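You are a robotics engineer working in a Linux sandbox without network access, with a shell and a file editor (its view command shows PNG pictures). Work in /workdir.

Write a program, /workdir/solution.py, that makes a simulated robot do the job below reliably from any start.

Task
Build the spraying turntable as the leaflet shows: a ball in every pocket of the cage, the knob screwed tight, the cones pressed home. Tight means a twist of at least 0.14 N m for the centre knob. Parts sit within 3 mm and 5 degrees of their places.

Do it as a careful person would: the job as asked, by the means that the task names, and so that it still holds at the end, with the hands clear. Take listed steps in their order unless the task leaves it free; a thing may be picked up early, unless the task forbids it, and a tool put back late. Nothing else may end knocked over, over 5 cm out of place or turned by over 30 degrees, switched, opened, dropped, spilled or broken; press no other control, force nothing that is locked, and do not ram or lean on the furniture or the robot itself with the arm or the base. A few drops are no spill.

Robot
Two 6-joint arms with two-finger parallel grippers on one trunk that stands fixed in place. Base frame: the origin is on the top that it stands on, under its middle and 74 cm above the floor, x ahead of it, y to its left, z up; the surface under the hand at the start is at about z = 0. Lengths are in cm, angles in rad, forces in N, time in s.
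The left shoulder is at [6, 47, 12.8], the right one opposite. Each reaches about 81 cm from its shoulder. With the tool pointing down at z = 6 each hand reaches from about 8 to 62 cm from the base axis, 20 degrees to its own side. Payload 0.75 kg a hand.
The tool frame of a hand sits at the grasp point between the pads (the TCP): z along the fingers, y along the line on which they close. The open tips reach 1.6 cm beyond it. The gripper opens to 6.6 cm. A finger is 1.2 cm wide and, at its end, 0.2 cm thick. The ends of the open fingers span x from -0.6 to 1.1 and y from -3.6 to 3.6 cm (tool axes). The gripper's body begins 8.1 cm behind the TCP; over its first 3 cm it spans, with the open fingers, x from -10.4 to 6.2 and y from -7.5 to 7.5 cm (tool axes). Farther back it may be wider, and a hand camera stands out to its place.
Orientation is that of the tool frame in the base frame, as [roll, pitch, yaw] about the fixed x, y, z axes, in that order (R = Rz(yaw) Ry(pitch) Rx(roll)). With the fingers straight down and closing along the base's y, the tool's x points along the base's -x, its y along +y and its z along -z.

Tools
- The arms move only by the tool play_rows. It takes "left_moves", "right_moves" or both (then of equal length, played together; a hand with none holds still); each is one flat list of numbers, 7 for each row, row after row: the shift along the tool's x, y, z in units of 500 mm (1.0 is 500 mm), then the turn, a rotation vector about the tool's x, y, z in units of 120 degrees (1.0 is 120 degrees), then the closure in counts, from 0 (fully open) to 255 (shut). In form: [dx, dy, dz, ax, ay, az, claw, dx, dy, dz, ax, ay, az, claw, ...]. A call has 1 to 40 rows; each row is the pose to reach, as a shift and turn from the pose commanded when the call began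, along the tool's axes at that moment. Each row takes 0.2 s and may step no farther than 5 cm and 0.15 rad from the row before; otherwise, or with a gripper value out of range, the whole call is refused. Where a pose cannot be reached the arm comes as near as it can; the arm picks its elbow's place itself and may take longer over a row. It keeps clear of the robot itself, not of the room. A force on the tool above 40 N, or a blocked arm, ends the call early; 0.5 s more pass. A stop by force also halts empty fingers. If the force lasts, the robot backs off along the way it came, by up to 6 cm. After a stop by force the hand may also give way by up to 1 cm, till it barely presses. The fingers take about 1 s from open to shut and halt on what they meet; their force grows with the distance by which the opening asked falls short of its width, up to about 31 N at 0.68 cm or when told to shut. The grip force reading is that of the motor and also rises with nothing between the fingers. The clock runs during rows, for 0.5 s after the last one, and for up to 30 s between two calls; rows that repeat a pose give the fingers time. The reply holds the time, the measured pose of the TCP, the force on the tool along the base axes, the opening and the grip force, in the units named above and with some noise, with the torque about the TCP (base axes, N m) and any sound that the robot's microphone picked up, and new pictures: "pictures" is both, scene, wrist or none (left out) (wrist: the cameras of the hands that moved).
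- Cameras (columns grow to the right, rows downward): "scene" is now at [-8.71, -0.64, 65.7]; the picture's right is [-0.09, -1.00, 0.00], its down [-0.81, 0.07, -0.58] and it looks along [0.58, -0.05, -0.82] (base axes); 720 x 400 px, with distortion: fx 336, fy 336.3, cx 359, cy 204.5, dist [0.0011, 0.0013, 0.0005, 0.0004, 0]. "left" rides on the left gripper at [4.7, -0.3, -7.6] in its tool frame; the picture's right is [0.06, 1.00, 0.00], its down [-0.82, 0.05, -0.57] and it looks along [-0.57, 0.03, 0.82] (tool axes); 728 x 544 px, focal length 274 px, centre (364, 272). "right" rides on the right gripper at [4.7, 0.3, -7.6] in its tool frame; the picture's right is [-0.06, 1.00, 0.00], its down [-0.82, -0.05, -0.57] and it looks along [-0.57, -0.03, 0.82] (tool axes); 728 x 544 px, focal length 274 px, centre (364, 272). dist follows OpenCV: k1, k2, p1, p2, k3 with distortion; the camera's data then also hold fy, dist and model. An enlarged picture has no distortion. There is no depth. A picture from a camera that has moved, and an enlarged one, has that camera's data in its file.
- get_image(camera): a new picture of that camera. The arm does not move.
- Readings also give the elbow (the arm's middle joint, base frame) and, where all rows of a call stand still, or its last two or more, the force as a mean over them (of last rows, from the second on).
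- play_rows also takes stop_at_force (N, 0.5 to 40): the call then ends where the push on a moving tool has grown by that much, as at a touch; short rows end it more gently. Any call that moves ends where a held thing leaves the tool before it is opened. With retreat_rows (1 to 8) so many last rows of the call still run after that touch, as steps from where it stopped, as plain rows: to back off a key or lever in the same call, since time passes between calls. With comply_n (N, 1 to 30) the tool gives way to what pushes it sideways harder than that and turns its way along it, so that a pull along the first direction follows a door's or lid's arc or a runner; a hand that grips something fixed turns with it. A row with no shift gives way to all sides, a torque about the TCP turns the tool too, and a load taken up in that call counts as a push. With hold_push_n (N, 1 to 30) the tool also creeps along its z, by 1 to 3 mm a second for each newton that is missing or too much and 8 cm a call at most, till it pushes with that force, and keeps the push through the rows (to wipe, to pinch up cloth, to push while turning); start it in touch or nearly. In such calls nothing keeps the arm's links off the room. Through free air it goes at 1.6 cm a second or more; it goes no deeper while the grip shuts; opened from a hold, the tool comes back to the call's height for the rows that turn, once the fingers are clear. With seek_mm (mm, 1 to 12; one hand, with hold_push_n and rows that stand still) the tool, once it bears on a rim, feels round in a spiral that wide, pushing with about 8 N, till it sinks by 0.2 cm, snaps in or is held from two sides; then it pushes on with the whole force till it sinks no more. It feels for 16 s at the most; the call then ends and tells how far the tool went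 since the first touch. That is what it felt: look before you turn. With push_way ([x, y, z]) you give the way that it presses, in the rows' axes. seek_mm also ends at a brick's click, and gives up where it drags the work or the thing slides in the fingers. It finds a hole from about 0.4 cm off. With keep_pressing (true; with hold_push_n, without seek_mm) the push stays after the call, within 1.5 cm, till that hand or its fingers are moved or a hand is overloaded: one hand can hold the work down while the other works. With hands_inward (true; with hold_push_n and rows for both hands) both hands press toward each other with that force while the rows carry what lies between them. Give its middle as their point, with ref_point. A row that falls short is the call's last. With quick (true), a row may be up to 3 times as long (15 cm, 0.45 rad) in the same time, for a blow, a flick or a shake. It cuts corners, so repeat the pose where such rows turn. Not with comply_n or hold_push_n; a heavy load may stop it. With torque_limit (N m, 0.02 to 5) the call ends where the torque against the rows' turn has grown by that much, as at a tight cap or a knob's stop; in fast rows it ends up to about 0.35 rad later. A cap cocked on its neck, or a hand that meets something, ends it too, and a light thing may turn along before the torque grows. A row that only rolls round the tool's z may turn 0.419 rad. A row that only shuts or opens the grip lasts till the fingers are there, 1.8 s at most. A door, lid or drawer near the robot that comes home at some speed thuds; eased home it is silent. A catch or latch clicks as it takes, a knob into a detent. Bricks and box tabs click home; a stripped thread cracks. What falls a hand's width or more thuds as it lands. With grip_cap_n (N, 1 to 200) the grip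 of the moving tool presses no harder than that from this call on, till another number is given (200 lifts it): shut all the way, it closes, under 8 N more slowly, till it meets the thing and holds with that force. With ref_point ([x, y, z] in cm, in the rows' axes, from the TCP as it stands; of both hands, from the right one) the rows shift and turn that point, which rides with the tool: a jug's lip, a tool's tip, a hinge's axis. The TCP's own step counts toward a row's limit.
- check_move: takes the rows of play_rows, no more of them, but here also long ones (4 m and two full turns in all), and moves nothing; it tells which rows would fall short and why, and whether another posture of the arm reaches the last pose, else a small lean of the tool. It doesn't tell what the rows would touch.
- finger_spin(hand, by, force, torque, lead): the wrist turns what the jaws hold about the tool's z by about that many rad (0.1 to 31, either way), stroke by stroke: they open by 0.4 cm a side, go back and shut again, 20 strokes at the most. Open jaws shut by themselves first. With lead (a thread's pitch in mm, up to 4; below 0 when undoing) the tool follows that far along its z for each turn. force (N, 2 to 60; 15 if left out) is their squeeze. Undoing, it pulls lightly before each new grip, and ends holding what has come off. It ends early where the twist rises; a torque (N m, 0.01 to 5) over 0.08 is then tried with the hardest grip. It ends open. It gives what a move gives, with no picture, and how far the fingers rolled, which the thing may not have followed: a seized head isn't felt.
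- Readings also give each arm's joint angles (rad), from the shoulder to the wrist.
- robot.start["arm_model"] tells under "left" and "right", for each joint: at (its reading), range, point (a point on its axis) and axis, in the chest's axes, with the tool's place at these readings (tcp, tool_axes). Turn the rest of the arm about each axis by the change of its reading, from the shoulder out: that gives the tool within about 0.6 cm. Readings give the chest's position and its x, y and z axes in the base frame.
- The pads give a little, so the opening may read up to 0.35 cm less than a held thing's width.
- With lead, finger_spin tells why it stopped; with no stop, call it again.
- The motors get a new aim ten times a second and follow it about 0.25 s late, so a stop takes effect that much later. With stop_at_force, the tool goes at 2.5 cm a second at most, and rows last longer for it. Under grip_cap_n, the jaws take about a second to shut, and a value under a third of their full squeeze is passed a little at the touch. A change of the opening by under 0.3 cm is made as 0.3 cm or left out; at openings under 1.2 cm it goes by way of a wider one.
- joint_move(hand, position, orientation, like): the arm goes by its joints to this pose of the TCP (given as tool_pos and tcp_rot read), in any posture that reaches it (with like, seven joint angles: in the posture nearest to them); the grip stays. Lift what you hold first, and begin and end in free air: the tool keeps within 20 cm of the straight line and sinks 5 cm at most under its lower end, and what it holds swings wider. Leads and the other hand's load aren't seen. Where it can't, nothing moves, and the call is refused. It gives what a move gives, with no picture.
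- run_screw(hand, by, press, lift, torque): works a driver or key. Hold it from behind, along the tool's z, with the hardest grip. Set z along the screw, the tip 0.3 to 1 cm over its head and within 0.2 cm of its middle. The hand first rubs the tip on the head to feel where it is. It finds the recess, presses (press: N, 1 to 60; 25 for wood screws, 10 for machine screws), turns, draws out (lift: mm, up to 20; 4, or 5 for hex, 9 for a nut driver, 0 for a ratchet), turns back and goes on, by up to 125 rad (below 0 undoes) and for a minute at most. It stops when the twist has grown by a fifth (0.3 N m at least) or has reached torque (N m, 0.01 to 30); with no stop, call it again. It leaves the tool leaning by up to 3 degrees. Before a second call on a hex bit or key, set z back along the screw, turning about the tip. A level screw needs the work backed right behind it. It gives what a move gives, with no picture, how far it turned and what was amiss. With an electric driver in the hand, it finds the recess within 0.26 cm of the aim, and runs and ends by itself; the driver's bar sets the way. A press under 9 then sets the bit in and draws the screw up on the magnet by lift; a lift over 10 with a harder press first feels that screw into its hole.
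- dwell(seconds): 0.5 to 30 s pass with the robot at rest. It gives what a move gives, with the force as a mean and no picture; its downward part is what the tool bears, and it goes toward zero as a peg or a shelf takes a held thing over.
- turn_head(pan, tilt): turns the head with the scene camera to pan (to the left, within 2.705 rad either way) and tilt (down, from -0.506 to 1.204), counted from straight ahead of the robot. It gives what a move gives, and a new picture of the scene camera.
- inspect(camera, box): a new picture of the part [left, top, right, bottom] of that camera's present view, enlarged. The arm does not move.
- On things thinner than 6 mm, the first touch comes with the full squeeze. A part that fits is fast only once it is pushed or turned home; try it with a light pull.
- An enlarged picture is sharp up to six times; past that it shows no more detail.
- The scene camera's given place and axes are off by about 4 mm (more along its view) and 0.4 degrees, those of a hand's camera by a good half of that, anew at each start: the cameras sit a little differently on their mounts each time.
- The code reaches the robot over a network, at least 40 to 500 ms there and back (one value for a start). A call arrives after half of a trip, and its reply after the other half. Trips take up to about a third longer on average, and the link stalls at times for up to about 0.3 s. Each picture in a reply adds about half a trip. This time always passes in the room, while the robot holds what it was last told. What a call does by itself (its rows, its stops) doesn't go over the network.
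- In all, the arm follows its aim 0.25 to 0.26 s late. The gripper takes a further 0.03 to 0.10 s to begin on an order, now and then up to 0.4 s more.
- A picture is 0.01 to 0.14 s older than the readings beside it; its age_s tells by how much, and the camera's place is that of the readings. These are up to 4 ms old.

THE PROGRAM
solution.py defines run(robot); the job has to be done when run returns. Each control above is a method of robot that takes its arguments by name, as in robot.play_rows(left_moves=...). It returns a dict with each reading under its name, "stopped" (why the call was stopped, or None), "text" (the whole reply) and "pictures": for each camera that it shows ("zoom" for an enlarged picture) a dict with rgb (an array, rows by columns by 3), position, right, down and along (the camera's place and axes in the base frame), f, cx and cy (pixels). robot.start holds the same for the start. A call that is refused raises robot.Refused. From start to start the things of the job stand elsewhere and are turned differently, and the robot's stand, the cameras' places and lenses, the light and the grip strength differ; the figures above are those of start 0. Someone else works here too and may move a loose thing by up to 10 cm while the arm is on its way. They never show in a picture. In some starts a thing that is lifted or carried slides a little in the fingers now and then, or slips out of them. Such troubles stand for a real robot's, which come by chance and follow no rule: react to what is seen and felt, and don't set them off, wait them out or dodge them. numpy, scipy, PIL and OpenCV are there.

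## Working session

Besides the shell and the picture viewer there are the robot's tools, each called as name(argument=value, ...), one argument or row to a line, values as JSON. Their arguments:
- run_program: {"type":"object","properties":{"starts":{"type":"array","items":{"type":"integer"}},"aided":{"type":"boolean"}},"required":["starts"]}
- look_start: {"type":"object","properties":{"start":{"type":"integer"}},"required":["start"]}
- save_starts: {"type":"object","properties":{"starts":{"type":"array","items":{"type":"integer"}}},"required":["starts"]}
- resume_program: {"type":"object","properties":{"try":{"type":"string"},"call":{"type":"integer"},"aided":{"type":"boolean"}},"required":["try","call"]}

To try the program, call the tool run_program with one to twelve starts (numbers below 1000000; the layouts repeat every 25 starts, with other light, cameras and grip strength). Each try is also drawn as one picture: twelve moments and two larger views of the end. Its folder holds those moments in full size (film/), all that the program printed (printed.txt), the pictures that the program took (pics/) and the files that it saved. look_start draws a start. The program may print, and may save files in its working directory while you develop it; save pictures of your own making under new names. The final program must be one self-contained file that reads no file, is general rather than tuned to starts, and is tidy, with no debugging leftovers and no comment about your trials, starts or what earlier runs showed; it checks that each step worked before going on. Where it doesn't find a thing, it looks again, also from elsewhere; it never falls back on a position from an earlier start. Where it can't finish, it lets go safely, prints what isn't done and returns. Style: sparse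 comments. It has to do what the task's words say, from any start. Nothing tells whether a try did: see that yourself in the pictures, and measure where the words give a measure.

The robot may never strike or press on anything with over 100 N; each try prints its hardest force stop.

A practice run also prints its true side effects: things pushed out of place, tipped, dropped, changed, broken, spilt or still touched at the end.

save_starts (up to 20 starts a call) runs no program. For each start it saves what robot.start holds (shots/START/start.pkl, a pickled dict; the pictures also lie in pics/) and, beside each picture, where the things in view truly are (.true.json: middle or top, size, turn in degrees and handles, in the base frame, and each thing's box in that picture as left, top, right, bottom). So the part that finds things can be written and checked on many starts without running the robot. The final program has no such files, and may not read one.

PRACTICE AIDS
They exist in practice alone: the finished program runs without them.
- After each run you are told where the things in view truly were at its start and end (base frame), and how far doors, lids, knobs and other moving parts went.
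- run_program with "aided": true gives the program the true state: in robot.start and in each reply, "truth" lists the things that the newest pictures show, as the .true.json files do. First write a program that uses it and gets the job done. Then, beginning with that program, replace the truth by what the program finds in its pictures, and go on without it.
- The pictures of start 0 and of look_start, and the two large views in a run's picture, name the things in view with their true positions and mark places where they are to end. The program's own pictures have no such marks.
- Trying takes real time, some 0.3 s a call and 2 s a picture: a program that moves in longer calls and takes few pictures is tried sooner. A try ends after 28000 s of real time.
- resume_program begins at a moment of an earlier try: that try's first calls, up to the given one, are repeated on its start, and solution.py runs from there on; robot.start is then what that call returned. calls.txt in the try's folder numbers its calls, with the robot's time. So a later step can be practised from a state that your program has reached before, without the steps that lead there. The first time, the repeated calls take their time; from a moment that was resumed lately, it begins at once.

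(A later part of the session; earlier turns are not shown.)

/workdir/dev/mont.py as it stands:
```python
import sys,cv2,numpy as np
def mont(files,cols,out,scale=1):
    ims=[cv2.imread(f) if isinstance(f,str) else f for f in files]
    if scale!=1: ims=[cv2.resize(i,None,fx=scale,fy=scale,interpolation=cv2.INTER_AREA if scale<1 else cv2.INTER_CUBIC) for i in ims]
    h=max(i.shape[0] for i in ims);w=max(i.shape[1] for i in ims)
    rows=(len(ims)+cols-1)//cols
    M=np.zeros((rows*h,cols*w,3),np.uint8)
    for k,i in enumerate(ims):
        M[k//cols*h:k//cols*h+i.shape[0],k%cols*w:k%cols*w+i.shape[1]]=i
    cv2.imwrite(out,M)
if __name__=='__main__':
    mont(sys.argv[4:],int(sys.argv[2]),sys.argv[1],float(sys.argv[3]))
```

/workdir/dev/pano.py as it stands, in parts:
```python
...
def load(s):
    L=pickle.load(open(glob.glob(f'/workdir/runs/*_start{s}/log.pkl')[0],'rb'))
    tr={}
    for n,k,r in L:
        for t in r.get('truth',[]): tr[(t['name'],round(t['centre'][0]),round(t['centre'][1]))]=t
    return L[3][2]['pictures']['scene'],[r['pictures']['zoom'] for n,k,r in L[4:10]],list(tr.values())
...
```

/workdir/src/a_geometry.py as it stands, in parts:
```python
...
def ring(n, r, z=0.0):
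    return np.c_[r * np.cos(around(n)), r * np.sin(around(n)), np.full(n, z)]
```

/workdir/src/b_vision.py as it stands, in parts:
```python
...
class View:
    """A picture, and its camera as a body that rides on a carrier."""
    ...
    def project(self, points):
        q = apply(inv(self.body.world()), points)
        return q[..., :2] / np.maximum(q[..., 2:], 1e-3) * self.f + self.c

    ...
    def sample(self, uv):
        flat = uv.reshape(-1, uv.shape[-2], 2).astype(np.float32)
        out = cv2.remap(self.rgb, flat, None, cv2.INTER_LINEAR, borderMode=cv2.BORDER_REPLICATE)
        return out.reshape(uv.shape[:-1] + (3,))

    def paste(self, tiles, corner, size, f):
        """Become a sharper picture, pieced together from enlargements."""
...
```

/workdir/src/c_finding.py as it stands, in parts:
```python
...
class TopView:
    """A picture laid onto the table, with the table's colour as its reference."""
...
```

View /workdir/dev/m1.png

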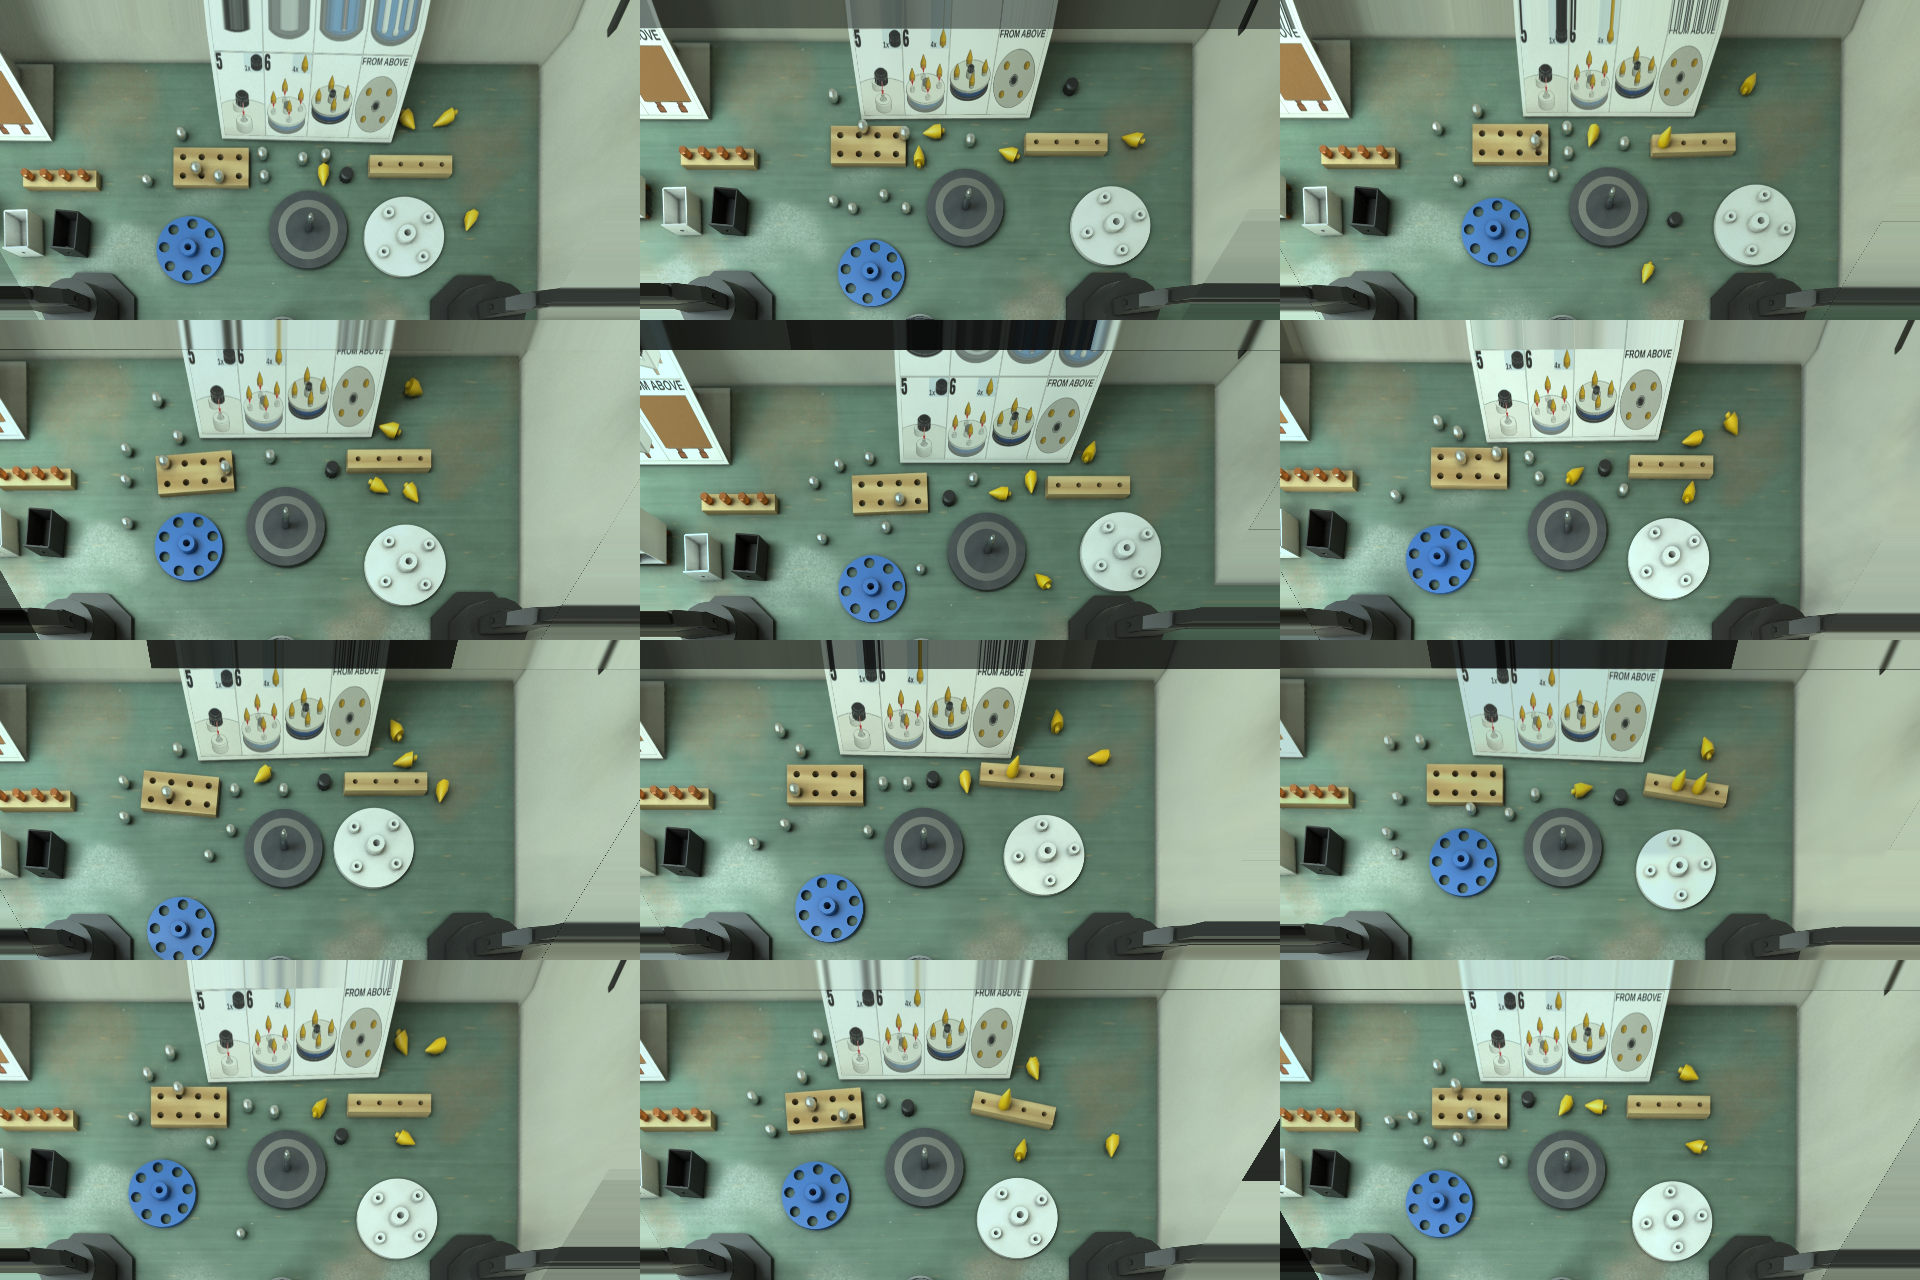

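```bash
cd /workdir/dev; cat > t_ball.py <<'EOF'
import sys,time; sys.path.insert(0,'/workdir/src')
from c_finding import *
from pano import load,mont
np.set_printoptions(suppress=True,precision=2,linewidth=200)
ims=[]
for s in (26,29,33,28,30,31):
    w,t,tr=load(s); v=View(w); v.paste([View(x) for x in t],np.array([-.98,-.31]),np.array([2.04,.77]),1000)
    top=TopView(v)
    for x in [x for x in tr if x['name']=='steel ball'][:8]+[x for x in tr if x['name']=='centre knob'][:1]:
        u=v.project(np.array(x['centre'])).astype(int); c=np.clip(v.rgb[u[1]-30:u[1]+30,u[0]-30:u[0]+30]*top.gains,0,255).astype(np.uint8)[...,::-1]; ims.append(c)
    b=[x for x in tr if x['name']=='turntable base'][0]['centre']; k=[x for x in tr if x['name']=='centre knob'][0]['centre']
    print(s,[ (v.sample(v.project(np.array(b)*[1,1,0]+ring(30,r,1.4))).mean(0)*top.gains).astype(int) for r in (4,6.4,8.4)],(v.sample(v.project(np.array(k)+ring(30,.6,.6))).mean(0)*top.gains).astype(int))
mont(ims,9,'m1.png',2.5)
EOF
python3 t_ball.py
```

```text
26 [array([80, 84, 84]), array([116, 118, 109]), array([77, 81, 81])] [44 45 42]
29 [array([74, 78, 77]), array([108, 112, 105]), array([75, 79, 79])] [55 57 55]
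33 [array([83, 87, 86]), array([128, 130, 123]), array([81, 85, 85])] [53 54 52]
28 [array([81, 85, 84]), array([126, 129, 121]), array([81, 85, 85])] [63 65 64]
30 [array([82, 86, 85]), array([126, 128, 120]), array([83, 86, 86])] [61 63 59]Traceback (most recent call last):
  File "/workdir/dev/t_ball.py", line 11, in <module>
    b=[x for x in tr if x['name']=='turntable base'][0]['centre']; k=[x for x in tr if x['name']=='centre knob'][0]['centre']
      ~~~~~~~~~~~~~~~~~~~~~~~~~~~~~~~~~~~~~~~~~~~~~~^^^
IndexError: list index out of range
```

View /workdir/dev/m1.png

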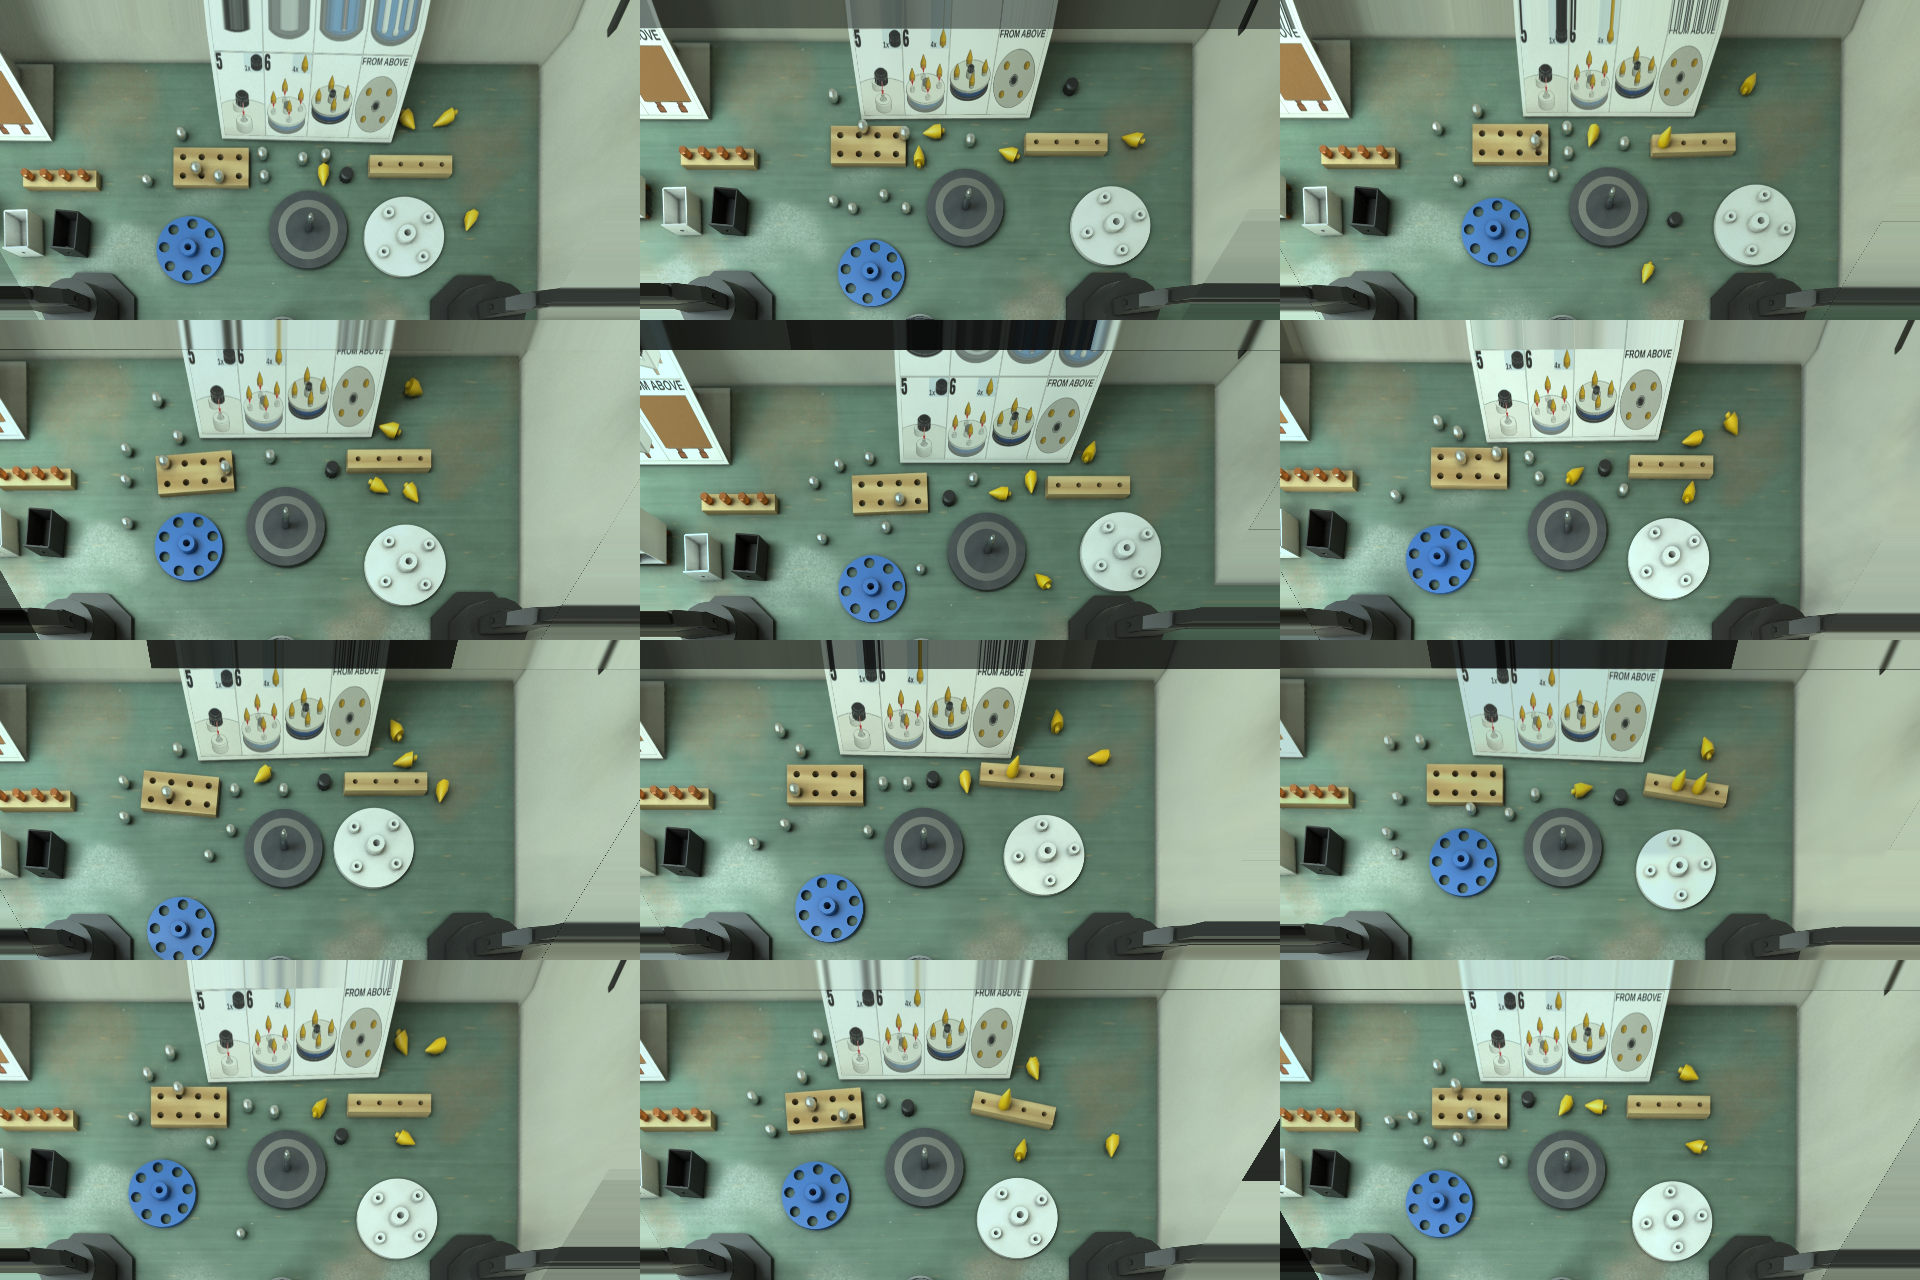

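```bash
cd /workdir/dev; sed -i 's/for s in (26,29,33,28,30,31)/for s in (26,29,33,28,30)/' t_ball.py; rm m1.png; python3 t_ball.py >/dev/null; ls -la m1.png
```

```text
-rw-r--r-- 1 agent agent 883524 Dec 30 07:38 m1.png
```

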